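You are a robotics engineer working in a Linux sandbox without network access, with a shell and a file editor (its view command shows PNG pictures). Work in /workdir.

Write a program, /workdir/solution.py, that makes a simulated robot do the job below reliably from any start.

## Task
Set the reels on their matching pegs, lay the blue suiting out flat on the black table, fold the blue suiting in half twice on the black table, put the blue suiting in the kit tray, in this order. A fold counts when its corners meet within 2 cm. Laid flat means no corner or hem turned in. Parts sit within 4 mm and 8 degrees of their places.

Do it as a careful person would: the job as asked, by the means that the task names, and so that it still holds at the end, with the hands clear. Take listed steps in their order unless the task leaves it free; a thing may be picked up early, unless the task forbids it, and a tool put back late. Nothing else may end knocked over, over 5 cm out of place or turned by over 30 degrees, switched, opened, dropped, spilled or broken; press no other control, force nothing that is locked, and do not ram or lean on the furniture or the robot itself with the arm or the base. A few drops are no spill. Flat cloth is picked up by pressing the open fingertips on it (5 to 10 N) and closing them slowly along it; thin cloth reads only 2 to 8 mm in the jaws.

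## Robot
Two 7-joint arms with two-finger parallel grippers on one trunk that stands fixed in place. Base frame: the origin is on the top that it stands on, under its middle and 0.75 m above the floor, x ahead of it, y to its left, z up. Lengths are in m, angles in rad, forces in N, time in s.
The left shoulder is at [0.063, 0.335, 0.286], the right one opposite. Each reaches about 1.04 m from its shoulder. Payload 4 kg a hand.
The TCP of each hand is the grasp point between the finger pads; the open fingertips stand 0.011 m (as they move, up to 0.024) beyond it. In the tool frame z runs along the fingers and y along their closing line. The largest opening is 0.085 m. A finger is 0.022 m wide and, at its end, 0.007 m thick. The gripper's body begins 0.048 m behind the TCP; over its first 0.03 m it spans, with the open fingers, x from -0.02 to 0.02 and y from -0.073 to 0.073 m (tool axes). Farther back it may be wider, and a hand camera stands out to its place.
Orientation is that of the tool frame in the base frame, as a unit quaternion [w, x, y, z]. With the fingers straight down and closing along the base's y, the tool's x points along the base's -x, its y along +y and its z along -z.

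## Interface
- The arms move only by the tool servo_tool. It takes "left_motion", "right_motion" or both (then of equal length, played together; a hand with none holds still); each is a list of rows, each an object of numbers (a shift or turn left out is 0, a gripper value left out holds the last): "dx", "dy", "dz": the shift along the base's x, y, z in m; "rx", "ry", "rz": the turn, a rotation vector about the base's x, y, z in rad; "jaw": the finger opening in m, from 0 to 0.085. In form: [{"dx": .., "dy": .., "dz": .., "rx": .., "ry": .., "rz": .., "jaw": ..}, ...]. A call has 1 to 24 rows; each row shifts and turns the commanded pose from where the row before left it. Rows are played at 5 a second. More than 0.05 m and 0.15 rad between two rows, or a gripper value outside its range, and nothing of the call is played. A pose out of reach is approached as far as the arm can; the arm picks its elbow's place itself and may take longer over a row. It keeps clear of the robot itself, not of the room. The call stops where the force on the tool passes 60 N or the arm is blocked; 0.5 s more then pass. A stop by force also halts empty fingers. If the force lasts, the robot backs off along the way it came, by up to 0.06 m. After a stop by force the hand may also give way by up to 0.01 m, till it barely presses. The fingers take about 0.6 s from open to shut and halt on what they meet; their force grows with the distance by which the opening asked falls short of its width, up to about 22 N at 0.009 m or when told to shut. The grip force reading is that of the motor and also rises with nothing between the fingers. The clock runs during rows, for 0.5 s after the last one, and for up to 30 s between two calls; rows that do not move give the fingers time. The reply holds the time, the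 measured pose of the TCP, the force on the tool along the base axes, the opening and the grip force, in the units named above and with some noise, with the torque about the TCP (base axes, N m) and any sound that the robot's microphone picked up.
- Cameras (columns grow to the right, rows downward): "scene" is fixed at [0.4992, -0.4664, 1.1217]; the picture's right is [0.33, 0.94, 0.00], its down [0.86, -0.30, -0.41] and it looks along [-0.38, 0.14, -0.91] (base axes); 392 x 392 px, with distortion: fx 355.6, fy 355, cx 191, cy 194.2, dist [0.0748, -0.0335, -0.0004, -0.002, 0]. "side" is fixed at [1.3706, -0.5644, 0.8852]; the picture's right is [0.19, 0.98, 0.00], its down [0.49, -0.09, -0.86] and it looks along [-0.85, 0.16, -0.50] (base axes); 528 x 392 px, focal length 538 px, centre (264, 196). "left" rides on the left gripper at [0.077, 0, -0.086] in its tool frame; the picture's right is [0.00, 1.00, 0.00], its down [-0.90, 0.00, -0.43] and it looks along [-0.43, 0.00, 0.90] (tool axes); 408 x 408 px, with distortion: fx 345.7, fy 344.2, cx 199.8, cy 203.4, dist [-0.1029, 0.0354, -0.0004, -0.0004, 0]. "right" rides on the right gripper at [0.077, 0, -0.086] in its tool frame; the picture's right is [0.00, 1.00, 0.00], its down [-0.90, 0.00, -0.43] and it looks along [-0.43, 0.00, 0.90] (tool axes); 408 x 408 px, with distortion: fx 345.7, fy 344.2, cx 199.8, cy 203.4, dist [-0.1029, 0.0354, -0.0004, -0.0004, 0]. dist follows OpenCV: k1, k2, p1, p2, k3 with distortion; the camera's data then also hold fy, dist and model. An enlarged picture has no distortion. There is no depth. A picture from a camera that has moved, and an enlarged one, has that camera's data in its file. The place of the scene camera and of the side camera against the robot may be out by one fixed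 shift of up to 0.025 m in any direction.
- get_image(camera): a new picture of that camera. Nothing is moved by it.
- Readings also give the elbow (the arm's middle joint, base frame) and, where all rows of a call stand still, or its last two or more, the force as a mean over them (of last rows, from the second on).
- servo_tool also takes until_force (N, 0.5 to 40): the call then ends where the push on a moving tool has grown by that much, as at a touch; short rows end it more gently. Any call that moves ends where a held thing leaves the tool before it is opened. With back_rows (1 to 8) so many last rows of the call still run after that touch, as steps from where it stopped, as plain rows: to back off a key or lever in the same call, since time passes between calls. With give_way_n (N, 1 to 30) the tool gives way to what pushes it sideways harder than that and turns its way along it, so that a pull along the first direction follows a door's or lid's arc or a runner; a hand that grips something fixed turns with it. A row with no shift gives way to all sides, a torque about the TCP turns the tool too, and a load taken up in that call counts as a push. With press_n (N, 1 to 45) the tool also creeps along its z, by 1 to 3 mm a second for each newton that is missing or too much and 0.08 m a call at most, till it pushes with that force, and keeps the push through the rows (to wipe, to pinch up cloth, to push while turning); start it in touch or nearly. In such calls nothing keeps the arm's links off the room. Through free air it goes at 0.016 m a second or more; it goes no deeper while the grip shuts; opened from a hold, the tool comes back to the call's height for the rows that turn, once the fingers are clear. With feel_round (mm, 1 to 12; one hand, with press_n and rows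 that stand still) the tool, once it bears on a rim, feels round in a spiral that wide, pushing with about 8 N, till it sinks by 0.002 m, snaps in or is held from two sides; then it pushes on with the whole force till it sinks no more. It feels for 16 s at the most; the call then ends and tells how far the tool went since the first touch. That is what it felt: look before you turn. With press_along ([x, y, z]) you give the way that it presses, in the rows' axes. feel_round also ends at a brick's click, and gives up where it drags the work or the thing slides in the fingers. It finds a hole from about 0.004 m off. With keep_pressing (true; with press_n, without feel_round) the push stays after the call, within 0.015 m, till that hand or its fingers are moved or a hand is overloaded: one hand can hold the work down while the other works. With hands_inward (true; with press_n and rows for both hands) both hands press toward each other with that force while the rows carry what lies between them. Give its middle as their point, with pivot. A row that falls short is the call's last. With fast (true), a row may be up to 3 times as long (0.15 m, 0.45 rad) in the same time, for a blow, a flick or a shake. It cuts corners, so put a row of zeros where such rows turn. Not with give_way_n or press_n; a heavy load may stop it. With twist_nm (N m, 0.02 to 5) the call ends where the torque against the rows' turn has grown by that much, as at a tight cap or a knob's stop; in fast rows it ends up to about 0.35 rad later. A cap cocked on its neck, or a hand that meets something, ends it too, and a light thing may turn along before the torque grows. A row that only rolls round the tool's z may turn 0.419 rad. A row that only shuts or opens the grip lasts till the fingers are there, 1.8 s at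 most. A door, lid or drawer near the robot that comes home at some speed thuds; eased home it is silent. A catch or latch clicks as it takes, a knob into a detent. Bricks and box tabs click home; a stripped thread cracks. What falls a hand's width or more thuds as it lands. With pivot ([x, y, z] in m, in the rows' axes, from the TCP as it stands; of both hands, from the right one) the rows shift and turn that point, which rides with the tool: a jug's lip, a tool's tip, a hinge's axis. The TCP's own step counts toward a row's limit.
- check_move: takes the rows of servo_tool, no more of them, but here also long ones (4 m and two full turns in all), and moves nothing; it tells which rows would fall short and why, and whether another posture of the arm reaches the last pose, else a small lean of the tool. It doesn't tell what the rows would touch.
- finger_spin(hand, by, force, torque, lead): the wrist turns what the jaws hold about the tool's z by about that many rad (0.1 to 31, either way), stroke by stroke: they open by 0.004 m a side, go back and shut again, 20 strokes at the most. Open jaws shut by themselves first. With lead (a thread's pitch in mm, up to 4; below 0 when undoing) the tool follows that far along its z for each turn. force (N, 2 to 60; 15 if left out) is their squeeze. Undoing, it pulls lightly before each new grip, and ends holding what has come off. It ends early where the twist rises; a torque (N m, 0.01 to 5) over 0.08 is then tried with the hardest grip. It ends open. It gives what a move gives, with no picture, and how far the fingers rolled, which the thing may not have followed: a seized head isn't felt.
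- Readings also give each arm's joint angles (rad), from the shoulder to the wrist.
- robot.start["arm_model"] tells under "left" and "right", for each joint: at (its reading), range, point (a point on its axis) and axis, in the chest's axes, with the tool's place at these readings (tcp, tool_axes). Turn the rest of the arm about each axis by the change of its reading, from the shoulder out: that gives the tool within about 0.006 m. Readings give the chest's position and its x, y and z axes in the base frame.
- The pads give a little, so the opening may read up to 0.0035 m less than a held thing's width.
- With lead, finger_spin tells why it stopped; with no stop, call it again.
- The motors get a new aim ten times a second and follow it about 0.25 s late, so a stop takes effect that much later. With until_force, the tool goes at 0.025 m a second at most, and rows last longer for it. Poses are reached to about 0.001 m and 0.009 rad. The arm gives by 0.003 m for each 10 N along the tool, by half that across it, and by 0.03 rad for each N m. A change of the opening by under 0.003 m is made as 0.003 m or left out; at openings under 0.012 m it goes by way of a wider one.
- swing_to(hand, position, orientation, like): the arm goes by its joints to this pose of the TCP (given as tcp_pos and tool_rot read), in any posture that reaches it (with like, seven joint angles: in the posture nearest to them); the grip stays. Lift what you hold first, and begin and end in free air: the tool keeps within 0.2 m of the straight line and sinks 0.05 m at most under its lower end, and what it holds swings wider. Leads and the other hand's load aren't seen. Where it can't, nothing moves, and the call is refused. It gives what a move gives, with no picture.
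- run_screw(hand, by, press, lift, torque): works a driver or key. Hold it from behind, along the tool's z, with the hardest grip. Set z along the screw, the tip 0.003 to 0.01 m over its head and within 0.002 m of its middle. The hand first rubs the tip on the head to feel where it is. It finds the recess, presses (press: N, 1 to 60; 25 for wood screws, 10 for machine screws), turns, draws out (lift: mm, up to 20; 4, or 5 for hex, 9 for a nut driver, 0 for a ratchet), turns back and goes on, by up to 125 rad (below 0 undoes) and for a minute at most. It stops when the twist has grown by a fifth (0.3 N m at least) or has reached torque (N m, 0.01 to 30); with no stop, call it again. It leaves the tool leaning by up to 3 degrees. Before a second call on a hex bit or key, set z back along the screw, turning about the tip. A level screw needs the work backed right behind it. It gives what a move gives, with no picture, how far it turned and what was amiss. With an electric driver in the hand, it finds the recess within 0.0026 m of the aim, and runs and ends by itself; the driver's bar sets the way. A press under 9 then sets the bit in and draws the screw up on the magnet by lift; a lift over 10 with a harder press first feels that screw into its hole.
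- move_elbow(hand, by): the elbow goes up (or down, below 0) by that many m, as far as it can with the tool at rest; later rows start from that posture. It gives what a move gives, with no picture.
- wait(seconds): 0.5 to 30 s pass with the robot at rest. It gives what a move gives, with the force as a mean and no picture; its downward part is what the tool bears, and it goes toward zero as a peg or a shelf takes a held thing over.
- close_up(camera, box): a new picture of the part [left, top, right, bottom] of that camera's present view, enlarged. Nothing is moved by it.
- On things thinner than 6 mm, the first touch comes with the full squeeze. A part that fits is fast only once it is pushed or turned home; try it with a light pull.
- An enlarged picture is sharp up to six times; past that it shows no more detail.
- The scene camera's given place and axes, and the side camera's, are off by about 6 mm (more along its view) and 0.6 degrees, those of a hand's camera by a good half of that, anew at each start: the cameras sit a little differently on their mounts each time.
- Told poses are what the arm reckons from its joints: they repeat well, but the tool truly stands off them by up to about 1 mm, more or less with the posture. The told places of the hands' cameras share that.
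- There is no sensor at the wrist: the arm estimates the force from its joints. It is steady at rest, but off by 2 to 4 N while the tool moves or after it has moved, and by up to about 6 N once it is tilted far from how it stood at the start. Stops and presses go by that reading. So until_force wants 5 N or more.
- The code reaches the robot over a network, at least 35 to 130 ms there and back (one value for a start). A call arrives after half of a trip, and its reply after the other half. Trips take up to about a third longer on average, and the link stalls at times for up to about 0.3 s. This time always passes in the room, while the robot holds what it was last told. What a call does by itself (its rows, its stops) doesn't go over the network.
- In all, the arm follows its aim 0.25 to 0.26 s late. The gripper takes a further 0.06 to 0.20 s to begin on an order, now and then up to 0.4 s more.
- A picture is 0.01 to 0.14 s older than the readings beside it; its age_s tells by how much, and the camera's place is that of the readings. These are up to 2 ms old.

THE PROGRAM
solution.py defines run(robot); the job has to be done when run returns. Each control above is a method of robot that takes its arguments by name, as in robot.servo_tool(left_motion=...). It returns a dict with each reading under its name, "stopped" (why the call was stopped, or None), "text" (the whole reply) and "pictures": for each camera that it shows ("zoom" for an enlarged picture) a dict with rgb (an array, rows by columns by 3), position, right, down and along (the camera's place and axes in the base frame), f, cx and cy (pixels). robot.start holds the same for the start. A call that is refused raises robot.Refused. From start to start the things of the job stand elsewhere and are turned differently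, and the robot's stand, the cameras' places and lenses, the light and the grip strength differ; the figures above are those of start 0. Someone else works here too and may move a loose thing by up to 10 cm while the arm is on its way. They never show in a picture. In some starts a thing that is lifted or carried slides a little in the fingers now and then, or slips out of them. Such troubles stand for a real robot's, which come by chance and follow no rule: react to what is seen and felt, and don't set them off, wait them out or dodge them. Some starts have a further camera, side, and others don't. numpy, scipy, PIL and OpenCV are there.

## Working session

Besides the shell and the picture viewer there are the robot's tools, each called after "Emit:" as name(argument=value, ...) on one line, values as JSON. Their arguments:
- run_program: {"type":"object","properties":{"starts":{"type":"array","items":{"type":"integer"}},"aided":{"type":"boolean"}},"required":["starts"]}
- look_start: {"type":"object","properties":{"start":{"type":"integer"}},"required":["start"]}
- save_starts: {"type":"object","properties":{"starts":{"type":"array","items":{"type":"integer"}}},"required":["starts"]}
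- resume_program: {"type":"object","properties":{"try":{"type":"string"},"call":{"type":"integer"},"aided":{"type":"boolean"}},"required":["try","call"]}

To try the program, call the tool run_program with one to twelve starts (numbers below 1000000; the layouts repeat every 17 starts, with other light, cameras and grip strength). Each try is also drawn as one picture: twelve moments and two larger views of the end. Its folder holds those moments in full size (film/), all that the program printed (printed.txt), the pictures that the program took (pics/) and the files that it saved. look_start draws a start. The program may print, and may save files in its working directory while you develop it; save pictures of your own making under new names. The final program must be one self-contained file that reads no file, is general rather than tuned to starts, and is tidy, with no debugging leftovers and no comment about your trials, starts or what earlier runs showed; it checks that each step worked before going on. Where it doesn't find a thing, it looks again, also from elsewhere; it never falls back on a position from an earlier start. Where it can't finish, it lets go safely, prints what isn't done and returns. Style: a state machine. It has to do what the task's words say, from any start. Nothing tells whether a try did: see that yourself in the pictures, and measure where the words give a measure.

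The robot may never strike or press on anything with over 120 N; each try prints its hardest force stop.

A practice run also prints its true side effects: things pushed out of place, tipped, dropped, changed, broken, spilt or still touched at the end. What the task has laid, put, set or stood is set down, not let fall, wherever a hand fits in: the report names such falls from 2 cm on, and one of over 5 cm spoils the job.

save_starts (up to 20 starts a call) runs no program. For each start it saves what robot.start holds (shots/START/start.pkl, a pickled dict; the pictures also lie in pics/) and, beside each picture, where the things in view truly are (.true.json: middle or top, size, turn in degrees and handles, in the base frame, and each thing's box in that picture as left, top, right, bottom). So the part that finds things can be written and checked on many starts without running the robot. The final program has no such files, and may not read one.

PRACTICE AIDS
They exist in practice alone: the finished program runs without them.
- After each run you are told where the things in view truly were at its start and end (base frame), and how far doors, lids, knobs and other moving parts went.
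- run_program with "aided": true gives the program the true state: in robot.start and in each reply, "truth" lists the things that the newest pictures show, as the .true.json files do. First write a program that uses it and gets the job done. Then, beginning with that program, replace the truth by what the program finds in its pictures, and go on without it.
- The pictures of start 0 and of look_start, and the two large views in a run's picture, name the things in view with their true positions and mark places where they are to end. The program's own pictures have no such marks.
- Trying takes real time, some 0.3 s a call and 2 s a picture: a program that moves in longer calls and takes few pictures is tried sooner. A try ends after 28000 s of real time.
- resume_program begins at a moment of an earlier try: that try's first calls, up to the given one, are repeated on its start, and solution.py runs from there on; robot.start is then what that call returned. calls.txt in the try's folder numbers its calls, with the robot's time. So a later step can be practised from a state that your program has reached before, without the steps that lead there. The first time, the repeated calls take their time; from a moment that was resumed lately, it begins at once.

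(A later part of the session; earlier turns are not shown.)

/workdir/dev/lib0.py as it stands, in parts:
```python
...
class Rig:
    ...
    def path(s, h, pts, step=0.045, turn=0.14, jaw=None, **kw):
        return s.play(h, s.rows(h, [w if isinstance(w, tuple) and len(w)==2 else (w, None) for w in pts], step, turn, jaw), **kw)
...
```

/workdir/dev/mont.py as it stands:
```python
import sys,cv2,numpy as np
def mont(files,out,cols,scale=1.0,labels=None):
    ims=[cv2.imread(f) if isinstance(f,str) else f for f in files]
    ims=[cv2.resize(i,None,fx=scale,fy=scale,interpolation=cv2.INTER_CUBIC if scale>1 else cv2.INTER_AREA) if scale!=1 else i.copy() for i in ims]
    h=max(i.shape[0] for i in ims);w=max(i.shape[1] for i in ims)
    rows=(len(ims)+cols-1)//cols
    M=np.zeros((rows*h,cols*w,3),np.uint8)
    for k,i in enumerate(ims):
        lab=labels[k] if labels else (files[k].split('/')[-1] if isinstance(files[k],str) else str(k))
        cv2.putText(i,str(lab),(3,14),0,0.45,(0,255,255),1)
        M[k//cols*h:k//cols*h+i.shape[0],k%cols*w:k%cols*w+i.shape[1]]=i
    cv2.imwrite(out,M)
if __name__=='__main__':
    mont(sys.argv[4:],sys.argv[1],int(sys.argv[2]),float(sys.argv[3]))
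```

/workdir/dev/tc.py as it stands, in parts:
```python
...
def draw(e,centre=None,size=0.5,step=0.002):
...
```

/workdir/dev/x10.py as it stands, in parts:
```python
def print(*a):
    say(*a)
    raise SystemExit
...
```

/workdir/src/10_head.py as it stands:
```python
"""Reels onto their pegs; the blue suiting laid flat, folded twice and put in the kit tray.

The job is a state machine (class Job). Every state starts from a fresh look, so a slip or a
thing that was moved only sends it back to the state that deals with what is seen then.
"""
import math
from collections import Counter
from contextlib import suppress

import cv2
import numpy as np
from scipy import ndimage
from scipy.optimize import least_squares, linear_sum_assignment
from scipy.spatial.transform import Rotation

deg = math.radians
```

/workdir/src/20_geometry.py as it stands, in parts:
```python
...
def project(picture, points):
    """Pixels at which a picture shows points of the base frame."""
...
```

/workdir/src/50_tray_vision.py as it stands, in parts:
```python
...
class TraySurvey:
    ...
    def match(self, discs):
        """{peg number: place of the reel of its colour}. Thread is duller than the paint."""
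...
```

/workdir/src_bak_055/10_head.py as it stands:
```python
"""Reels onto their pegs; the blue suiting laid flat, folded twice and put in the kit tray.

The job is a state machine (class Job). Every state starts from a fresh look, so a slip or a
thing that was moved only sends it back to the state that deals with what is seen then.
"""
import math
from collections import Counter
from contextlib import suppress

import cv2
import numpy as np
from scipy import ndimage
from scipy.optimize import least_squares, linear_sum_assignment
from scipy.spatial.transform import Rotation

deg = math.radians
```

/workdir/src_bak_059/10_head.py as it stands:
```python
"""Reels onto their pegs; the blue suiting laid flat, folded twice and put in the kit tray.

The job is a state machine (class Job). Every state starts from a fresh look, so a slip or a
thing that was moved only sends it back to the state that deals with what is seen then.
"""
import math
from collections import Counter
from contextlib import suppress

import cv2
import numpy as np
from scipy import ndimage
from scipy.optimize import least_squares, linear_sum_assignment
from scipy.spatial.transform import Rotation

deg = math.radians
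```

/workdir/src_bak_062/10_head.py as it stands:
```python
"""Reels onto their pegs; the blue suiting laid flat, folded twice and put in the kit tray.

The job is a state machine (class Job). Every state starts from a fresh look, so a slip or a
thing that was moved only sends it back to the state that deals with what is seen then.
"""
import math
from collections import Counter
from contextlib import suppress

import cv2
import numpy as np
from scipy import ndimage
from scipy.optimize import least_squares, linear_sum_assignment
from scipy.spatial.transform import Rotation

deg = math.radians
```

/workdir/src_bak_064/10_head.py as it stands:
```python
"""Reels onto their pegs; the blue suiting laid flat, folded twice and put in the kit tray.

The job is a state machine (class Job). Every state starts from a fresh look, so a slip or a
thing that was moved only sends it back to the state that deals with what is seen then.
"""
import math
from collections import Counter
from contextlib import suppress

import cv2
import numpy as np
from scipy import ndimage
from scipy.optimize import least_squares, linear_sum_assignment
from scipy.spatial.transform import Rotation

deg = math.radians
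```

```bash
cd /workdir && cat > dev/f5.py <<'EOF'
# fold 1: seen and true offsets
import sys,glob,re,numpy as np
rows=[]
for run in sys.argv[1:]:
  for r in sorted(glob.glob('/workdir/runs/%s_*'%run)):
    T=open(r+'/log.txt').read().split('\n')
    for i,l in enumerate(T):
        if not l.startswith('   T flat'): continue
        seg=[]
        for m in T[i+1:]:
            if m.startswith('   T flat') or re.match(r'[a-z_]+: ',m): break
            seg.append(m)
            if m.startswith('   T left'): break
        if not seg or not seg[-1].startswith('   T left'): continue
        hems=[eval(m[6:]) for m in seg if m.startswith('  hem')]
        g=lambda tag:[np.array(eval(re.match(r'   T \w+ (\[\[.*?\]\])',m).group(1))) for m in seg if m.startswith('   T '+tag)][-1]
        aside=float([m for m in seg if m.startswith('  aside ')][0].split()[1])*1000
        a,b=hems[0],hems[-1]
        if None in (a['left'],a['right'],b['left'],b['right']): print(r[-3:],'none',hems); continue
        sl,sr=b['left'][1]-a['left'][1],b['right'][1]-a['right'][1]
        G,K,F=g('gripped'),g('look'),g('left')
        tl,tr=K[3,1]-G[2,1],K[0,1]-G[1,1]
        slack=np.clip(2+(sl-sr)/4,0,5)
        print(r[-3:],len(hems)-1,'seen L%3d R%3d true L%3d R%3d | moved L%3d R%3d | top moved L%3d R%3d | low moved y L%3d R%3d x L%3d R%3d | low x seen %3d %3d true %3d %3d | top x %3d %3d |'%(sl,sr,tl,tr,aside+slack,aside-slack,F[2,1]-G[2,1],F[1,1]-G[1,1],F[3,1]-K[3,1],F[0,1]-K[0,1],F[3,0]-K[3,0],F[0,0]-K[0,0],b['left'][0]-380,b['right'][0]-380,K[3,0]-380,K[0,0]-380,F[2,0]-380,F[1,0]-380),'L',(F[2]-F[3])[:2],'R',(F[1]-F[0])[:2])
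        rows.append((sl,sr,tl,tr,aside+slack,(F[2]-F[3])[1]))
R=np.array(rows,float); ok=np.abs(R[:,5])<15; R=R[ok]
print('seen-true L',(R[:,0]-R[:,2]).mean(),(R[:,0]-R[:,2]).std(),'R',(R[:,1]-R[:,3]).mean(),(R[:,1]-R[:,3]).std())
for name,p in (('left only',R[:,0]),('mean',R[:,:2].mean(1)),('3:1',0.75*R[:,0]+0.25*R[:,1]),('half left',0.5*R[:,0]),('none',0*R[:,0]),('true',R[:,2])):
    e=R[:,5]-(R[:,4]-p); print(name,e.mean().round(1),e.std().round(1))
EOF
python dev/f5.py 055 059 062 064
```

```text
510 1 seen L  1 R  9 true L 24 R  7 | moved L  1 R  1 | top moved L  4 R  1 | low moved y L  1 R  0 x L -1 R  2 | low x seen -31 -28 true -30 -23 | top x -36 -25 | L [ -5 -21] R [-4 -6]
511 1 seen L  2 R  6 true L 13 R  0 | moved L  1 R -1 | top moved L  4 R -2 | low moved y L  1 R -1 x L  1 R  1 | low x seen -29 -25 true -32 -21 | top x -29 -24 | L [  2 -10] R [-4 -1]
512 2 seen L -1 R -8 true L -7 R-12 | moved L  2 R -4 | top moved L -1 R -4 | low moved y L  1 R  0 x L  1 R  2 | low x seen   7   4 true  10   3 | top x   1   3 | L [-10   5] R [-2  8]
513 1 seen L  3 R  0 true L  5 R  0 | moved L  2 R -2 | top moved L  1 R -2 | low moved y L  0 R -1 x L  1 R  0 | low x seen -13 -15 true -13 -15 | top x -16 -14 | L [-4 -4] R [ 1 -1]
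515 1 seen L -8 R-10 true L -9 R-10 | moved L -2 R -7 | top moved L -6 R -8 | low moved y L  1 R  0 x L  5 R  0 | low x seen   3 -16 true   5 -14 | top x   1 -15 | L [-9  2] R [-1  2]
516 1 seen L-11 R-14 true L-16 R-19 | moved L -6 R-11 | top moved L -8 R -9 | low moved y L  3 R -1 x L  3 R  1 | low x seen   7  -6 true   5  -5 | top x   2  -4 | L [-6  5] R [ 0 11]
517 2 seen L-10 R-11 true L-12 R-21 | moved L -4 R -9 | top moved L -7 R -9 | low moved y L  1 R  1 x L  1 R  3 | low x seen  -8 -19 true -10 -22 | top x -14 -18 | L [-5  4] R [ 1 11]
518 1 seen L-14 R-14 true L-16 R-16 | moved L -8 R-12 | top moved L-10 R-13 | low moved y L  1 R  0 x L  2 R  5 | low x seen  -1 -18 true   1 -21 | top x  -6 -17 | L [-9  5] R [-1  3]
519 1 seen L  2 R  1 true L  4 R  0 | moved L  2 R -2 | top moved L  2 R  1 | low moved y L  1 R -1 x L  1 R  2 | low x seen  -6   0 true  -6   1 | top x  -3   2 | L [ 2 -3] R [-1  2]
520 1 seen L  4 R -4 true L -3 R -7 | moved L  4 R -4 | top moved L  1 R -2 | low moved y L  2 R  0 x L  0 R  0 | low x seen -21 -19 true -21 -20 | top x -22 -16 | L [-1  2] R [4 5]
521 1 seen L  1 R -4 true L  2 R -6 | moved L  3 R -3 | top moved L  1 R  0 | low moved y L  1 R -1 x L  3 R  3 | low x seen -10  -4 true -10  -3 | top x -11   2 | L [-4 -2] R [2 7]
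539 1 seen L  9 R  7 true L 13 R  9 | moved L  8 R  3 | top moved L  8 R  4 | low moved y L  1 R  1 x L  3 R -2 | low x seen -20 -15 true -20 -11 | top x -14 -13 | L [ 3 -6] R [ 0 -6]
540 1 seen L -3 R -5 true L -3 R -7 | moved L  0 R -4 | top moved L  2 R -4 | low moved y L  0 R -1 x L  2 R  2 | low x seen -19 -17 true -19 -18 | top x -14 -14 | L [3 5] R [2 4]
542 2 seen L  7 R  8 true L  8 R  6 | moved L  7 R  4 | top moved L  9 R  1 | low moved y L  2 R  0 x L  4 R -1 | low x seen  -4   0 true  -1  -1 | top x   1  -3 | L [-2 -1] R [-1 -5]
544 1 seen L  5 R  1 true L  4 R  3 | moved L  4 R -2 | top moved L  3 R -1 | low moved y L  0 R -2 x L  3 R  3 | low x seen -24 -15 true -24 -11 | top x -19  -8 | L [ 2 -1] R [ 0 -2]
545 1 seen L  7 R  6 true L 11 R  2 | moved L  7 R  2 | top moved L 11 R  3 | low moved y L  1 R  0 x L  0 R  0 | low x seen -25 -19 true -27 -14 | top x -21 -14 | L [ 6 -1] R [0 1]
547 1 seen L  3 R  4 true L  8 R  6 | moved L  3 R  0 | top moved L  4 R -2 | low moved y L  0 R  0 x L  0 R  1 | low x seen -15 -17 true -15 -14 | top x -14 -16 | L [ 1 -4] R [-3 -8]
548 2 seen L  6 R 19 true L 24 R 17 | moved L 11 R 11 | top moved L 15 R 10 | low moved y L  1 R -2 x L  1 R  5 | low x seen -22  -1 true -24   1 | top x -22   0 | L [  1 -10] R [-6 -5]
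549 1 seen L  2 R  9 true L 12 R  8 | moved L  4 R  3 | top moved L  5 R  5 | low moved y L -1 R -1 x L  1 R  1 | low x seen -40 -30 true -40 -29 | top x -36 -29 | L [ 3 -6] R [-1 -2]
551 2 seen L 10 R  8 true L 10 R  7 | moved L  9 R  4 | top moved L 10 R  3 | low moved y L  1 R -2 x L  3 R  1 | low x seen  -5   0 true  -5   4 | top x -10   3 | L [-8 -1] R [-2 -2]
552 3 seen L  4 R  2 true L  3 R  1 | moved L  3 R -1 | top moved L  3 R -2 | low moved y L  0 R -1 x L  0 R  1 | low x seen  11   9 true  12  10 | top x   9   9 | L [-3  0] R [-2 -2]
553 3 seen L 11 R  9 true L  7 R  7 | moved L 10 R  5 | top moved L  9 R  9 | low moved y L  0 R -1 x L  5 R  1 | low x seen -14  -4 true -13  -5 | top x -19  -7 | L [-11   2] R [-3  3]
554 2 seen L  9 R 13 true L 14 R  9 | moved L 10 R  8 | top moved L 13 R  7 | low moved y L  0 R -3 x L  4 R  3 | low x seen -20   4 true -22   3 | top x -19  -4 | L [-1 -1] R [-10   1]
555 2 seen L  9 R  6 true L 14 R  7 | moved L  8 R  3 | top moved L 10 R  3 | low moved y L  4 R  5 x L  9 R 10 | low x seen   2   2 true   2   7 | top x  -9   3 | L [-20  -8] R [-14  -9]
555 2 seen L  9 R  9 true L 10 R  6 | moved L  9 R  5 | top moved L  9 R  4 | low moved y L  2 R  0 x L  5 R  2 | low x seen  -8  -4 true  -9   1 | top x  -8  -2 | L [-4 -3] R [-5 -2]
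556 2 seen L  1 R -1 true L -1 R -6 | moved L  2 R -2 | top moved L  4 R -2 | low moved y L  0 R -2 x L  0 R  3 | low x seen  -6  -5 true  -7  -1 | top x  -9  -1 | L [-2  5] R [-3  6]
557 2 seen L  1 R 18 true L  8 R 17 | moved L  7 R  7 | top moved L 11 R 10 | low moved y L -6 R  0 x L  5 R 12 | low x seen -40   3 true -57   4 | top x -38   2 | L [14  9] R [-14  -7]
558 2 seen L  8 R  6 true L 13 R  4 | moved L  7 R  2 | top moved L  8 R  3 | low moved y L  2 R  0 x L  1 R  6 | low x seen  -1   4 true  -1   7 | top x -11   5 | L [-11  -7] R [-8 -1]
559 2 seen L  6 R  8 true L  9 R  6 | moved L  6 R  3 | top moved L  2 R  5 | low moved y L  0 R -1 x L  0 R  2 | low x seen -12  -2 true -14   0 | top x -17  -1 | L [-3 -7] R [-3  0]
560 2 seen L 13 R  7 true L 11 R  4 | moved L 11 R  4 | top moved L 11 R  5 | low moved y L  1 R  0 x L  2 R -1 | low x seen  -8  -2 true  -8   0 | top x -11   0 | L [-5 -1] R [1 1]
561 2 seen L 11 R  3 true L  5 R -1 | moved L  9 R  1 | top moved L  8 R -1 | low moved y L  1 R  0 x L  2 R -1 | low x seen  -2  -4 true   0   3 | top x  -1  -2 | L [-3  2] R [-4  0]
562 2 seen L  9 R 15 true L 20 R 11 | moved L 10 R  9 | top moved L 15 R  9 | low moved y L  1 R -1 x L  3 R  1 | low x seen -21  -1 true -23   1 | top x -18  -2 | L [ 2 -6] R [-4 -1]
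563 1 seen L  0 R -2 true L -4 R -1 | moved L -1 R -6 | top moved L -1 R -6 | low moved y L  2 R -1 x L -1 R 10 | low x seen -22 -21 true -23 -16 | top x -22 -13 | L [2 1] R [-7 -4]
564 2 seen L  9 R  8 true L 14 R  5 | moved L  5 R  0 | top moved L  5 R  0 | low moved y L  1 R  0 x L  0 R  3 | low x seen -13  -7 true -13  -7 | top x -16 -15 | L [ -3 -10] R [-11  -5]
566 2 seen L  8 R  9 true L 11 R  5 | moved L  4 R  1 | top moved L  7 R  0 | low moved y L  1 R -2 x L -1 R  7 | low x seen -11  -6 true -11  -2 | top x -15  -3 | L [-3 -5] R [-8 -3]
567 1 seen L  7 R 21 true L 24 R 21 | moved L  8 R  8 | top moved L  7 R  9 | low moved y L -1 R -1 x L -2 R  9 | low x seen -37 -10 true -40  -5 | top x -41 -11 | L [  1 -16] R [-15 -11]
567 1 seen L  3 R 16 true L 11 R 17 | moved L  4 R  4 | top moved L  5 R  6 | low moved y L -1 R  0 x L -6 R 13 | low x seen -40  -7 true -44  -5 | top x -36  -6 | L [14 -5] R [-14 -11]
568 2 seen L  2 R 20 true L 19 R 16 | moved L  5 R  5 | top moved L 11 R  6 | low moved y L  0 R -4 x L -2 R 11 | low x seen -26  -4 true -29  -2 | top x -27  -7 | L [ 4 -8] R [-16  -6]
570 1 seen L  3 R -1 true L  1 R -3 | moved L -1 R -7 | top moved L -1 R -7 | low moved y L  0 R -1 x L -2 R  6 | low x seen -25 -20 true -22 -21 | top x -24 -16 | L [ 0 -2] R [-1 -3]
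572 1 seen L  0 R  3 true L  4 R -6 | moved L -2 R -5 | top moved L  0 R -5 | low moved y L  0 R  0 x L  0 R  4 | low x seen -29 -25 true -31 -24 | top x -23 -19 | L [ 8 -4] R [1 1]
573 1 seen L -2 R  3 true L  2 R  4 | moved L -3 R -4 | top moved L  2 R -3 | low moved y L  0 R -1 x L -1 R  3 | low x seen  -2  -8 true  -4  -4 | top x  -8  -7 | L [-3  0] R [-6 -6]
574 2 seen L -1 R  5 true L  7 R  4 | moved L -3 R -4 | top moved L  0 R -4 | low moved y L  0 R -2 x L -1 R  9 | low x seen -28 -14 true -26 -12 | top x -25 -14 | L [ 2 -7] R [-11  -6]
seen-true L -2.475 5.713963160539277 R 2.225 2.6219029348928995
left only -2.6 4.3
mean -2.2 3.8
3:1 -2.4 3.7
half left -4.2 5.6
none -5.8 8.0
true -0.1 3.2
```

```bash
cd /workdir && ext(){ sed -n '/^# -* folding/,/^# -* the job/p' $1; }; diff <(ext runs/062_start552/solution.py) <(ext runs/064_start563/solution.py); for s in 064_start563 064_start566 064_start574 062_start562 059_start549 059_start540; do echo $s; grep -E "T (flat|pushed|gripped|hang|back|look|laid|left)|  hem|aside [-0-9]" runs/$s/log.txt | head -14 | cut -c1-170; done
```

```text
7a8
> LEAD = 0.004  # the first fold's upper layer is laid this far to the right, as it needs more length round the second fold
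15c16
<          (0.006, -0.002, 0, 0.019), (0.006, -0.001, 0, 0.013), (0.006, 0.0, 0, 0.007), *[(0.006, 0.0, 0, 0.0)] * 3]
---
>          (0.006, -0.002, 0, 0.019), (0.005, -0.001, 0, 0.013), (0.005, 0.0, 0, 0.007), *[(0.005, 0.0, 0, 0.0)] * 3]
126c127
<         back, height = -0.195 if first else -0.186, 0.142
---
>         back, height = (-0.195, 0.149) if first else (-0.186, 0.144)
134c135
<             if excess < 0.009:
---
>             if excess < 0.003:
136c137
<             height += 0.6 * excess
---
>             height += 0.6 * excess + 0.003
138c139
<         aside = asides.mean() - np.clip(asides.mean(), -0.002, 0.002)  # that much may be the sight's error
---
>         aside = asides.mean() - np.clip(asides.mean(), -0.002, 0.002) - LEAD * first  # that much may be the sight's error
183c184
<     def is_packet(self, cloth):
---
>     def is_packet(self, cloth, slack=0.011):
188c189
<         return np.abs(sides - FOLDED).max() < 0.011 and max(faults[:2]) < 0.012
---
>         return np.abs(sides - FOLDED).max() < slack and max(faults[:2]) < slack + 0.001
208a210
> PACKET_OVERHANG = 0.026  # more than for one layer, so that the jaws also get the shortest of the four
221c223
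<         self.hem = {"right": np.array([self.table.edge + OVERHANG, spot[1] - FOLDED / 2])}
---
>         self.hem = {"right": np.array([self.table.edge + PACKET_OVERHANG, spot[1] - FOLDED / 2])}
223c225
<         rig.slide({"right": [self.table.edge + OVERHANG - 0.04 - spot[0], 0.0]}, deg(90) - bearing(along))
---
>         rig.slide({"right": [self.hem["right"][0] - 0.04 - spot[0], 0.0]}, deg(90) - bearing(along))
252c254
<         return self.is_packet(cloth) and self.tray.floor_at(cloth.centre) > 0 and self.tray.room(cloth.outline).min() > 0
---
>         return self.is_packet(cloth, 0.02) and self.tray.floor_at(cloth.centre) > 0 and self.tray.room(cloth.outline).min() > 0
064_start563
   T flat [[67, -749, 8], [361, -742, 0], [356, -453, 0], [65, -465, 0]] open 0.98 top 0.009 seen-true [[1, -2], [-8, 3], [-6, -4], [1, -1]]
   T pushed [[111, -710, 9], [401, -709, -9], [399, -418, -12], [110, -429, 0]] open 0.98 top 0.009 
  hem {'left': [401.0, -422.0], 'right': [397.0, -712.0]}
   T gripped [[111, -710, 9], [404, -709, 4], [403, -419, 11], [110, -429, 0]] open 0.99 top 0.011 
   T hang [[410, -706, 14], [432, -708, 300], [424, -418, 304], [419, -429, 14]] open 0.13 top 0.304 R [22, -2, 286] L [5, 11, 290]
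   T back [[364, -710, 0], [254, -708, 146], [247, -419, 151], [357, -423, 0]] open 0.51 top 0.151 
  hem {'left': [358.0, -422.0], 'right': [359.0, -714.0]}
   T look [[364, -710, 0], [337, -709, 57], [329, -419, 60], [357, -423, 0]] open 0.51 top 0.06 
   T laid [[375, -711, 0], [359, -716, 22], [348, -421, 26], [357, -420, 0]] open 0.51 top 0.026 R [-16, -5, 22] L [-9, -1, 26]
  aside -0.004 319.2 [[0.7, 0.4, 5.0], [-2.8, -0.6, -1.6]]
   T left [[374, -711, 0], [367, -715, 1], [358, -420, 1], [356, -421, 0]] open 0.51 top 0.014 R [-7, -4, 1] L [2, 1, 1]
   T pushed [[109, -576, 0], [106, -567, 1], [397, -567, -9], [394, -565, -12]] open 0.52 top 0.012 
  hem {'left': [401.0, -423.0], 'right': [395.0, -567.0]}
   T gripped [[110, -575, 0], [107, -567, 1], [402, -566, 2], [399, -563, 2]] open 0.51 top 0.012 
064_start566
   T flat [[70, -756, 0], [361, -736, 0], [349, -449, 0], [56, -467, 0]] open 0.98 top 0.006 seen-true [[2, 0], [0, -2], [-1, 1], [0, 1]]
   T pushed [[108, -717, 0], [394, -713, -10], [396, -425, -14], [108, -427, 0]] open 0.97 top 0.006 
  hem {'left': [399.0, -424.0], 'right': [395.0, -716.0]}
   T gripped [[108, -717, 0], [399, -710, 2], [398, -426, 7], [108, -427, 0]] open 0.97 top 0.008 
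   T hang [[415, -704, 7], [427, -710, 298], [422, -426, 303], [415, -423, 11]] open 0.13 top 0.303 R [12, -6, 291] L [7, -3, 292]
   T back [[392, -703, -2], [251, -710, 142], [246, -426, 147], [382, -414, 0]] open 0.57 top 0.147 
  hem {'left': [382.0, -416.0], 'right': [388.0, -705.0]}
   T look [[393, -703, -2], [333, -710, 53], [328, -427, 56], [382, -414, 0]] open 0.56 top 0.056 
   T back [[378, -704, 0], [250, -710, 143], [248, -427, 147], [369, -415, 0]] open 0.55 top 0.147 
  hem {'left': [369.0, -416.0], 'right': [374.0, -707.0]}
   T look [[378, -705, 0], [334, -710, 52], [329, -427, 56], [369, -415, 0]] open 0.54 top 0.056 
   T laid [[385, -707, 0], [373, -710, 17], [361, -422, 23], [368, -414, 0]] open 0.51 top 0.023 R [-12, -3, 17] L [-7, -8, 23]
  aside 0.003 221.7 [[2.9, -2.6, -0.3], [-4.9, 0.2, 0.9]]
   T left [[385, -707, 0], [377, -710, 1], [365, -419, 1], [368, -414, 0]] open 0.51 top 0.014 R [-8, -3, 1] L [-3, -5, 1]
064_start574
   T flat [[58, -757, 0], [352, -752, 0], [345, -460, 0], [55, -478, 0]] open 0.98 top 0.014 seen-true [[-1, 0], [0, 1], [-1, 0], [0, 2]]
   T pushed [[107, -714, 0], [395, -712, -10], [400, -422, -11], [113, -422, 0]] open 0.98 top 0.008 
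  hem {'left': [399.0, -424.0], 'right': [398.0, -716.0]}
   T gripped [[107, -714, 0], [400, -711, 2], [399, -422, 9], [113, -422, 0]] open 0.98 top 0.009 
   T hang [[423, -711, 10], [428, -710, 300], [422, -422, 304], [422, -420, 15]] open 0.11 top 0.304 R [5, 1, 290] L [0, -2, 289]
   T back [[395, -711, -5], [251, -711, 144], [247, -423, 148], [389, -419, 8]] open 0.56 top 0.148 
  hem {'left': [385.0, -422.0], 'right': [392.0, -713.0]}
   T look [[395, -711, -5], [334, -710, 54], [329, -422, 56], [389, -419, 8]] open 0.55 top 0.056 
   T back [[368, -707, 0], [251, -710, 143], [247, -423, 149], [354, -415, 8]] open 0.54 top 0.149 
  hem {'left': [352.0, -425.0], 'right': [366.0, -711.0]}
   T look [[368, -707, 0], [333, -711, 54], [328, -422, 57], [354, -415, 8]] open 0.52 top 0.057 
   T laid [[377, -709, 1], [362, -715, 20], [343, -426, 24], [350, -416, 11]] open 0.52 top 0.024 R [-15, -6, 19] L [-7, -10, 13]
  aside -0.004 402.2 [[2.6, -0.3, 3.4], [0.0, 0.6, 1.1]]
   T left [[377, -709, 0], [366, -715, 1], [355, -422, 2], [353, -415, 3]] open 0.52 top 0.014 R [-11, -6, 1] L [2, -7, -1]
062_start562
   T flat [[70, -760, 1], [359, -723, 0], [328, -444, 0], [43, -470, 13]] open 0.98 top 0.013 seen-true [[3, 2], [-1, 0], [-1, 0], [-2, 4]]
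   T pushed [[111, -707, 1], [398, -706, -10], [397, -421, -14], [117, -418, 14]] open 0.97 top 0.014 
  hem {'left': [399.0, -422.0], 'right': [399.0, -708.0]}
   T gripped [[111, -707, 1], [401, -704, 2], [403, -421, 10], [117, -418, 14]] open 0.97 top 0.014 
   T hang [[446, -701, 11], [427, -704, 299], [425, -421, 303], [416, -429, 22]] open 0.16 top 0.303 R [-19, -3, 288] L [9, 8, 281]
   T back [[391, -691, -2], [250, -705, 144], [249, -421, 151], [366, -400, 0]] open 0.55 top 0.151 
  hem {'left': [368.0, -405.0], 'right': [389.0, -691.0]}
   T look [[392, -691, -3], [334, -704, 54], [330, -421, 58], [366, -400, 0]] open 0.54 top 0.058 
   T back [[381, -693, 0], [250, -704, 143], [249, -421, 150], [357, -401, 0]] open 0.53 top 0.15 
  hem {'left': [359.0, -413.0], 'right': [379.0, -693.0]}
   T look [[381, -693, 0], [335, -704, 54], [330, -421, 59], [357, -401, 0]] open 0.54 top 0.059 
   T laid [[383, -694, 0], [375, -695, 19], [352, -411, 26], [360, -400, 0]] open 0.51 top 0.026 R [-8, -1, 19] L [-8, -11, 26]
  aside 0.01 230.6 [[-4.1, -0.2, -0.2], [-2.5, 0.4, 2.8]]
   T left [[382, -694, 0], [378, -695, 1], [362, -406, 1], [360, -400, 0]] open 0.51 top 0.013 R [-4, -1, 1] L [2, -6, 1]
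059_start549
   T flat [[36, -749, 0], [325, -772, 9], [353, -487, 0], [62, -455, 0]] open 1.0 top 0.009 seen-true [[2, 6], [4, 3], [-3, 0], [0, -2]]
   T pushed [[107, -705, 0], [397, -709, -1], [402, -421, -13], [112, -410, 0]] open 0.99 top 0.005 
  hem {'left': [403.0, -419.0], 'right': [396.0, -707.0]}
   T gripped [[107, -705, 0], [397, -710, 1], [403, -420, 9], [112, -410, 0]] open 1.0 top 0.009 
   T hang [[421, -699, 14], [424, -710, 297], [425, -420, 307], [435, -407, 25]] open 0.16 top 0.307 R [3, -11, 283] L [-10, -13, 282]
   T back [[351, -702, 0], [247, -710, 142], [249, -421, 153], [340, -408, 0]] open 0.51 top 0.153 
  hem {'left': [340.0, -417.0], 'right': [350.0, -698.0]}
   T look [[351, -702, 0], [331, -710, 52], [329, -420, 63], [340, -408, 0]] open 0.5 top 0.063 
   T laid [[352, -703, 0], [345, -706, 19], [334, -417, 30], [340, -408, 0]] open 0.51 top 0.03 R [-7, -3, 19] L [-6, -9, 30]
  aside 0.004 368.4 [[-1.8, -0.7, -0.1], [0.6, 1.0, -1.3]]
   T left [[352, -703, 0], [351, -705, 7], [344, -415, 1], [341, -409, 0]] open 0.51 top 0.007 R [-1, -2, 7] L [3, -6, 1]
   T pushed [[108, -564, 0], [106, -561, 6], [397, -570, -6], [400, -567, -13]] open 0.49 top 0.008 
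  hem {'left': [402.0, -423.0], 'right': [401.0, -568.0]}
   T gripped [[112, -567, 0], [109, -564, 5], [402, -568, 6], [408, -566, 7]] open 0.51 top 0.014 
059_start540
   T flat [[67, -750, 0], [360, -713, 2], [331, -425, 0], [42, -464, 10]] open 0.99 top 0.01 seen-true [[1, 0], [-3, -1], [-1, 0], [-3, 6]]
   T pushed [[110, -719, 0], [403, -710, -6], [399, -422, -17], [114, -432, 10]] open 0.96 top 0.01 
  hem {'left': [400.0, -422.0], 'right': [402.0, -711.0]}
   T gripped [[111, -719, 0], [404, -709, 3], [406, -423, 12], [114, -432, 10]] open 0.97 top 0.012 
   T hang [[368, -715, 17], [430, -708, 302], [427, -422, 302], [366, -447, 22]] open 0.19 top 0.304 R [62, 7, 285] L [61, 25, 280]
   T back [[362, -716, 0], [254, -709, 148], [251, -422, 151], [361, -426, 0]] open 0.5 top 0.151 
  hem {'left': [361.0, -425.0], 'right': [363.0, -716.0]}
   T look [[362, -716, 0], [336, -709, 58], [332, -423, 61], [361, -426, 0]] open 0.5 top 0.061 
   T laid [[364, -717, 0], [359, -713, 23], [356, -422, 26], [363, -426, 0]] open 0.5 top 0.026 R [-5, 4, 23] L [-7, 4, 26]
  aside -0.002 296.6 [[2.8, -0.9, 1.2], [-0.8, -2.1, 1.3]]
   T left [[364, -717, 0], [366, -713, 1], [366, -421, 0], [363, -426, 0]] open 0.51 top 0.008 R [2, 4, 1] L [3, 5, 0]
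   T pushed [[108, -574, 0], [112, -575, 1], [398, -567, -16], [388, -564, -16]] open 0.5 top 0.009 
  hem {'left': [402.0, -422.0], 'right': [403.0, -565.0]}
   T gripped [[108, -574, 0], [112, -575, 1], [408, -564, 5], [384, -553, -1]] open 0.51 top 0.011 
```

```bash
cd /workdir && cat > dev/hm.py <<'EOF'
# usage: hm.py run:start ... : the left camera's last look at the lower hem in fold 1
import sys,pickle,glob,re
sys.path.insert(0,'/workdir/dev')
from mont import mont
exec(''.join(open(f).read() for f in sorted(glob.glob('/workdir/src/*.py'))))
ims=[];lab=[]
for a in sys.argv[1:]:
    run,s=a.split(':'); L=pickle.load(open('/workdir/runs/%s_start%s/log.pkl'%(run,s),'rb'))
    ks=[k for k,e in enumerate(L) if e['tag']=='hem']
    k0=ks[0]; k=k0
    while k+2<len(L) and L[k+2]['tag']=='hem': k+=2
    for kk in (k,k+1):
        e=L[kk]; t=[t for t in e['truth'] if t['name']=='blue suiting'][0]
        im=np.ascontiguousarray(e['pic']['rgb'][...,::-1])
        for c in t['own_corners']: cv2.drawMarker(im,tuple(int(a) for a in project(e['pic'],np.array(c))),(255,0,255),cv2.MARKER_CROSS,9,1)
        ims.append(im); lab.append(a+e['cam'])
mont(ims,'/workdir/view/a.png',4,0.8,lab)
EOF
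python dev/hm.py 064:567 064:568 059:548 055:511
```

```text
(no output)
```

View /workdir/view/a.png

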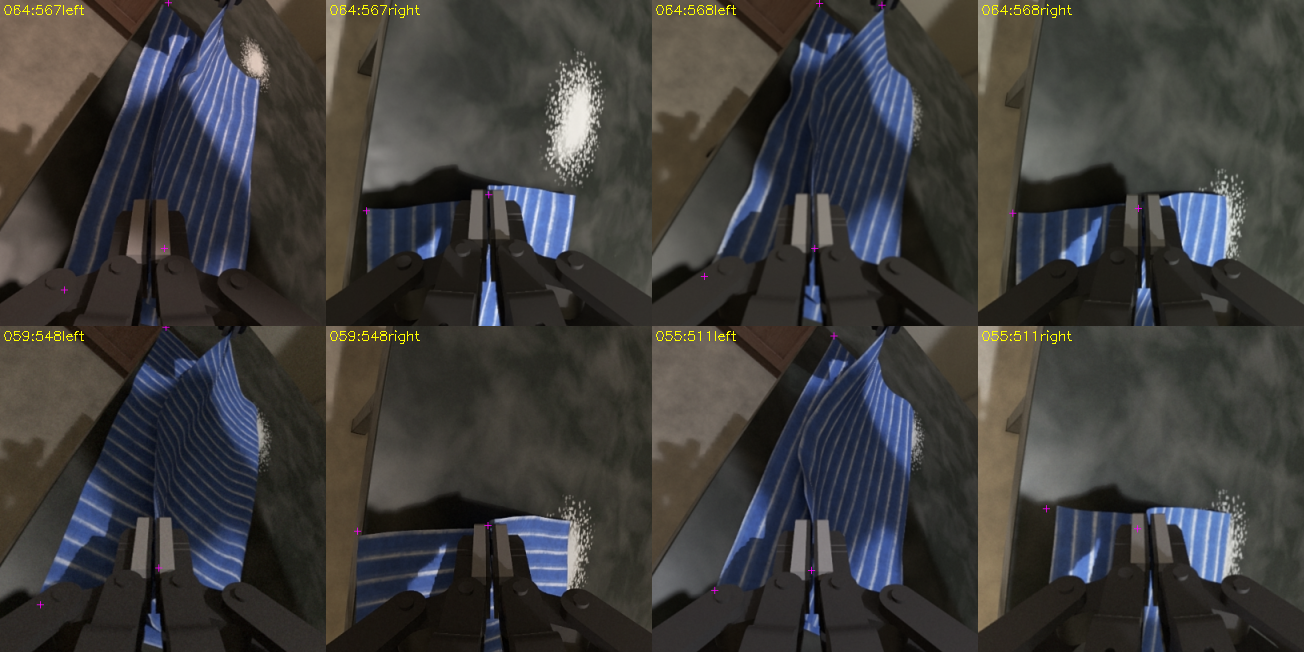

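```bash
cd /workdir && cat >> dev/f5.py <<'EOF'
for k in (-2,0,1,2,3):
    p=np.maximum(R[:,0],R[:,1]+k); e=R[:,5]-(R[:,4]-p); print('max',k,e.mean().round(1),e.std().round(1))
    p=(np.maximum(R[:,0],R[:,1]+k)+R[:,1])/2; e=R[:,5]-(R[:,4]-p); print('   maxmean',k,e.mean().round(1),e.std().round(1))
X=np.array(X,float); X=X[(np.abs(X[:,4:]).max(1)<17)]
for name,y in (('Lx',X[:,4]),('Rx',X[:,5])):
    A=np.c_[np.ones(len(X)),np.clip(-X[:,0],5,25)-5,np.clip(-X[:,1],5,25)-5,X[:,2]]
    c=np.linalg.lstsq(A,y,rcond=None)[0]; print(name,c.round(2),(y-A@c).std().round(1),y.std().round(1))
EOF
sed -i 's/^rows=\[\]/rows=[];X=[]/; s/^        rows.append((sl,sr,tl,tr,aside+slack,(F\[2\]-F\[3\])\[1\]))/&; X.append((b["left"][0]-380,b["right"][0]-380,aside+slack-max(sl,sr+1),0,(F[2]-F[3])[0],(F[1]-F[0])[0]))/' dev/f5.py; python dev/f5.py 055 059 062 064 | tail -13
```

```text
true -0.1 3.2
max -2 -0.7 4.6
   maxmean -2 -1.3 4.7
max 0 -0.1 4.8
   maxmean 0 -1.0 4.9
max 1 0.4 4.9
   maxmean 1 -0.8 5.0
max 2 0.9 5.0
   maxmean 2 -0.5 5.1
max 3 1.6 5.1
   maxmean 3 -0.1 5.2
Lx [-5.63  0.47 -0.1  -0.15] 3.8 5.6
Rx [-3.35  0.04  0.19  0.76] 2.8 5.0
```

```bash
cd /workdir && cat >> dev/f5.py <<'EOF'
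A=np.c_[np.ones(len(R)),R[:,4],R[:,0],R[:,1]]; c=np.linalg.lstsq(A,R[:,5],rcond=None)[0]; print('Ly on 1,moved,seenL,seenR',c.round(2),(R[:,5]-A@c).std().round(1))
Z=np.array(Z,float); Z=Z[np.abs(Z[:,5:]).max(1)<17]
A=np.c_[np.ones(len(Z)),Z[:,0]-Z[:,1:3].mean(1),Z[:,1:3].mean(1),np.clip(-Z[:,3],5,25)-5,np.clip(-Z[:,4],5,25)-5]
for k,name in enumerate(('Lx','Ly','Rx','Ry')):
    y=Z[:,5+k]; c=np.linalg.lstsq(A,y,rcond=None)[0]; print(name,'on 1,net,mean,deepL,deepR',c.round(2),(y-A@c).std().round(1),y.std().round(1))
EOF
sed -i 's/^rows=\[\];X=\[\]/rows=[];X=[];Z=[]/; s/; X.append((b\["left"\]/; Z.append((aside,sl,sr,b["left"][0]-380,b["right"][0]-380,*(F[2]-F[3])[:2],*(F[1]-F[0])[:2]))&/' dev/f5.py; python dev/f5.py 055 059 062 064 | tail -5
```

```text
Ly on 1,moved,seenL,seenR [-1.66  0.81 -0.63 -0.35] 3.6
Lx on 1,net,mean,deepL,deepR [-5.72 -0.36 -0.16  0.58 -0.17] 3.6 5.7
Ly on 1,net,mean,deepL,deepR [ 0.97  0.72 -0.34  0.07 -0.2 ] 3.7 5.2
Rx on 1,net,mean,deepL,deepR [-3.04  1.05  0.26 -0.29  0.51] 3.3 5.0
Ry on 1,net,mean,deepL,deepR [ 2.23  1.03 -0.22 -0.01 -0.07] 3.2 5.2
```

```bash
cd /workdir && cat dev/tc.py; cat > dev/lk.py <<'EOF'
# usage: lk.py cols scale run:start:from:to ... : every look at the cloth with what was done next
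import sys,pickle,glob,re
sys.path.insert(0,'/workdir/dev')
from tc import *
ims=[];lab=[];cols=int(sys.argv[1])
for a in sys.argv[3:]:
    run,s,k0,k1=a.split(':')
    r='/workdir/runs/%s_start%s'%(run,s)
    L=pickle.load(open(r+'/log.pkl','rb')); T=open(r+'/log.txt').read().split('\n')
    for i,l in enumerate(T):
        if l.startswith('look') and int(k0)<=int(l.split()[1])<=int(k1):
            k=int(l.split()[1]); nx=[m for m in T[i+1:i+4] if not m.startswith(('  quad','   T','  untw'))]+['-']
            ims.append(draw(L[k],size=0.44)); lab.append('%s.%d %s %s'%(s,k,l.split()[3],nx[0].split()[0]))
    while len(ims)%cols and not os.environ.get('PACK'): ims.append(np.zeros((8,8,3),np.uint8)); lab.append('')
mont(ims,'/workdir/view/a.png',cols,float(sys.argv[2]),lab)
EOF
grep -nE "^look|^[a-z_]+: " runs/064_start{564,568,570,573,563}/log.txt | cut -c1-90 | grep -B1 -E ": (stopped|too)" | cut -c10-100
```

```text
# usage: tc.py cols scale runprefix [starts] : cloth looks of a run with holds, one row per start
import sys,glob,pickle,os
sys.path.insert(0,'/workdir/dev')
from mont import mont
exec(''.join(open(f).read() for f in ['/workdir/src/10_head.py','/workdir/src/20_geometry.py']))
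def draw(e,centre=None,size=0.5,step=0.002):
    c=e.get('cloth')
    v=TopView(e['pic'],(c['centre'] if c else [0.2,-0.6]) if centre is None else centre,size,0.002,step)
    im=np.ascontiguousarray((255*(np.clip(v.rgb,0,255)/255)**0.7).astype(np.uint8)[...,::-1])
    px=lambda p:tuple(int(round(a)) for a in ((np.array(p[:2])-v.origin)/v.step)[::-1])
    if c:
        for p,h in zip(c['outline'],np.abs(c['hem'])): cv2.circle(im,px(p),0,(0,int(255*h),int(255*(1-h))),-1)
        for i in c['tips']: cv2.putText(im,'%d'%(9.99*c['corner'][i]),px(c['outline'][i]+0.014*unit(c['outline'][i]-c['centre'])+[0.007,-0.007]),0,0.4,(0,255,255),1)
    for t in e['truth'] or []:
        if t.get('name')=='blue suiting':
            for p in t['own_corners']: cv2.drawMarker(im,px(p),(255,0,255),cv2.MARKER_CROSS,7,1)
    for h,p in (e.get('holds') or {}).items():
        d=left_of(heading(p[3]))*0.02; cv2.line(im,px(p[:2]-d),px(p[:2]+d),(0,160,255) if h=='left' else (255,255,255),2)
    return im
if __name__=='__main__':
    cols=int(sys.argv[1]); ims=[];lab=[]
    pre=sys.argv[3] if sys.argv[3]!='L' else sorted(os.listdir('/workdir/runs'))[-1][:3]
    for r in sorted(glob.glob('/workdir/runs/'+pre+'*'),key=lambda r:int(r.split('start')[-1])):
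        s=r.split('start')[-1]
        if len(sys.argv)>4 and s not in sys.argv[4].split(','): continue
        if not os.path.exists(r+'/log.pkl'): continue
        for k,e in enumerate(pickle.load(open(r+'/log.pkl','rb'))):
            if 'cloth' in e: ims.append(draw(e)); lab.append('%s.%d'%(s,k))
        while len(ims)%cols and not os.environ.get('PACK'): ims.append(np.zeros((8,8,3),np.uint8)); lab.append('')
    mont(ims,'/workdir/view/a.png',cols,float(sys.argv[2]),lab)
start564/log.txt:25:look 22 open 0.98 top 0.011 [[47, -482, 0], [86, -758, 0], [3
start564/log.txt:29:spread: stopped in row 20 (left hand): the held thing left th

start564/log.txt:34:look 24 open 0.32 top 0.039 [[184, -563, 1], [221, -668, 7], 
start564/log.txt:38:draw_back: too little of the suiting lies on the table 312.4

start568/log.txt:9:look 17 open 0.76 top 0.029 [[257, -696, 1], [103, -748, 0], [
start568/log.txt:12:spread: stopped in row 10 (left hand): the held thing left th

start568/log.txt:17:look 19 open 0.34 top 0.032 [[219, -611, 3], [328, -428, 8], 
start568/log.txt:21:draw_back: too little of the suiting lies on the table 204.0

start570/log.txt:9:look 16 open 0.65 top 0.055 [[296, -674, 53], [157, -709, 20],
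start570/log.txt:12:spread: stopped in row 24 (left hand): the held thing left th

start573/log.txt:102:look 45 open 0.24 top 0.037 [[235, -578, 0], [210, -557, 0],
start573/log.txt:106:spread: stopped in row 15 (left hand): the held thing left t

start573/log.txt:115:look 48 open 0.22 top 0.042 [[359, -482, 0], [416, -496, -16
start573/log.txt:116:draw_back: too little of the suiting lies on the table 641.1

start563/log.txt:103:look 46 open 0.42 top 0.033 [[148, -732, 8], [69, -668, 0], 
start563/log.txt:107:draw_back: too little of the suiting lies on the table 624.2

start563/log.txt:116:look 50 open 0.11 top 0.04 [[391, -490, 0], [432, -555, -161
start563/log.txt:117:draw_back: too little of the suiting lies on the table 695.3
```

```bash
cd /workdir && PACK=1 python dev/lk.py 7 0.95 064:564:22:32 064:568:16:25 064:573:44:50 064:563:44:51 064:570:16:21; sed -n 25,45p runs/064_start564/log.txt | cut -c1-220; sed -n 9,13p runs/064_start568/log.txt | cut -c1-260;  sed -n 9,13p runs/064_start570/log.txt | cut -c1-260
```

```text
look 22 open 0.98 top 0.011 [[47, -482, 0], [86, -758, 0], [361, -746, 5], [342, -460, 0]]
  quad [0.298, 0.288, 0.302, 0.29] 0.005 dents [([0.06, -0.78], 0.013)] area 0.986 margin 0.011 True
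  pair score 2.0 hem 0.95 [1.0, 0.8] True best 2.0 facing [-1.0, -0.1] stalls 0 left [0.076, -0.518] [50.0, 38.0]
  spread [0.0017, 0.002] span 0.227 True t 234.7
spread: stopped in row 20 (left hand): the held thing left the tool; the commanded pose is now the measured one 241.3
   T trouble [[352, -497, 22], [377, -734, 1], [141, -752, 2], [150, -474, 0]] open 0.87 top 0.03 
look 23 open 0.3 top 0.038 [[178, -725, 1], [289, -736, 13], [184, -764, 1], [324, -601, 0]]
  quad [0.19, 0.132, 0.168, 0.172] 0.01 dents [] area 0.288 margin 0.051 False
  pull [0.002]
look 24 open 0.32 top 0.039 [[184, -563, 1], [221, -668, 7], [153, -645, 1], [288, -473, 6]]
  quad [0.289, 0.09, 0.227, 0.158] 0.014 dents [] area 0.32 margin 0.046 False
  pair score 0.23 hem 0.32 [0.0, 0.7] False best 0.427 facing [-0.5, 0.8] stalls 0 left [0.285, -0.468] [74.0, 30.0]
  spread [0.002, 0.0023] span 0.231 False t 299.2
draw_back: too little of the suiting lies on the table 312.4
   T trouble [[352, -519, -184], [460, -557, -285], [400, -511, -215], [414, -462, 1]] open 0.14 top 0.025 
look 26 open 0.21 top 0.049 [[159, -513, 0], [311, -552, 26], [134, -510, 0], [327, -497, 0]]
  quad [0.203, 0.112, 0.133, 0.12] 0.018 dents [] area 0.21 margin 0.037 False
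  pull [0.0023]
look 27 open 0.2 top 0.05 [[309, -440, 12], [232, -556, 40], [299, -402, 0], [251, -550, 1]]
  quad [0.107, 0.168, 0.102, 0.188] 0.018 dents [] area 0.193 margin 0.024 False
  pair score 0.183 hem 0.41 [0.6, 0.0] False best 0.183 facing [-0.9, 0.3] stalls 0 left [0.296, -0.431] [74.0, 22.0]
look 17 open 0.76 top 0.029 [[257, -696, 1], [103, -748, 0], [49, -517, 0], [296, -457, 1]]
  quad [0.218, 0.314, 0.269, 0.257] 0.029 dents [] area 0.75 margin 0.042 False
  pair score 0.669 hem 0.84 [1.0, 1.0] False best 0.669 facing [-0.9, -0.3] stalls 0 left [0.089, -0.531] [58.0, 38.0]
spread: stopped in row 10 (left hand): the held thing left the tool; the commanded pose is now the measured one 135.0
   T trouble [[97, -759, 68], [162, -792, 292], [173, -776, 62], [188, -842, 17]] open 0.14 top 0.318 
look 16 open 0.65 top 0.055 [[296, -674, 53], [157, -709, 20], [61, -509, 1], [330, -422, 0]]
  quad [0.239, 0.253, 0.286, 0.237] 0.019 dents [] area 0.669 margin 0.017 False
  pair score 0.631 hem 0.78 [1.0, 0.7] False best 0.631 facing [-0.9, -0.4] stalls 0 left [0.101, -0.519] [66.0, 30.0]
spread: stopped in row 24 (left hand): the held thing left the tool; the commanded pose is now the measured one 139.4
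   T trouble [[144, -803, 114], [159, -755, 291], [167, -745, 123], [138, -812, 21]] open 0.14 top 0.327 
```

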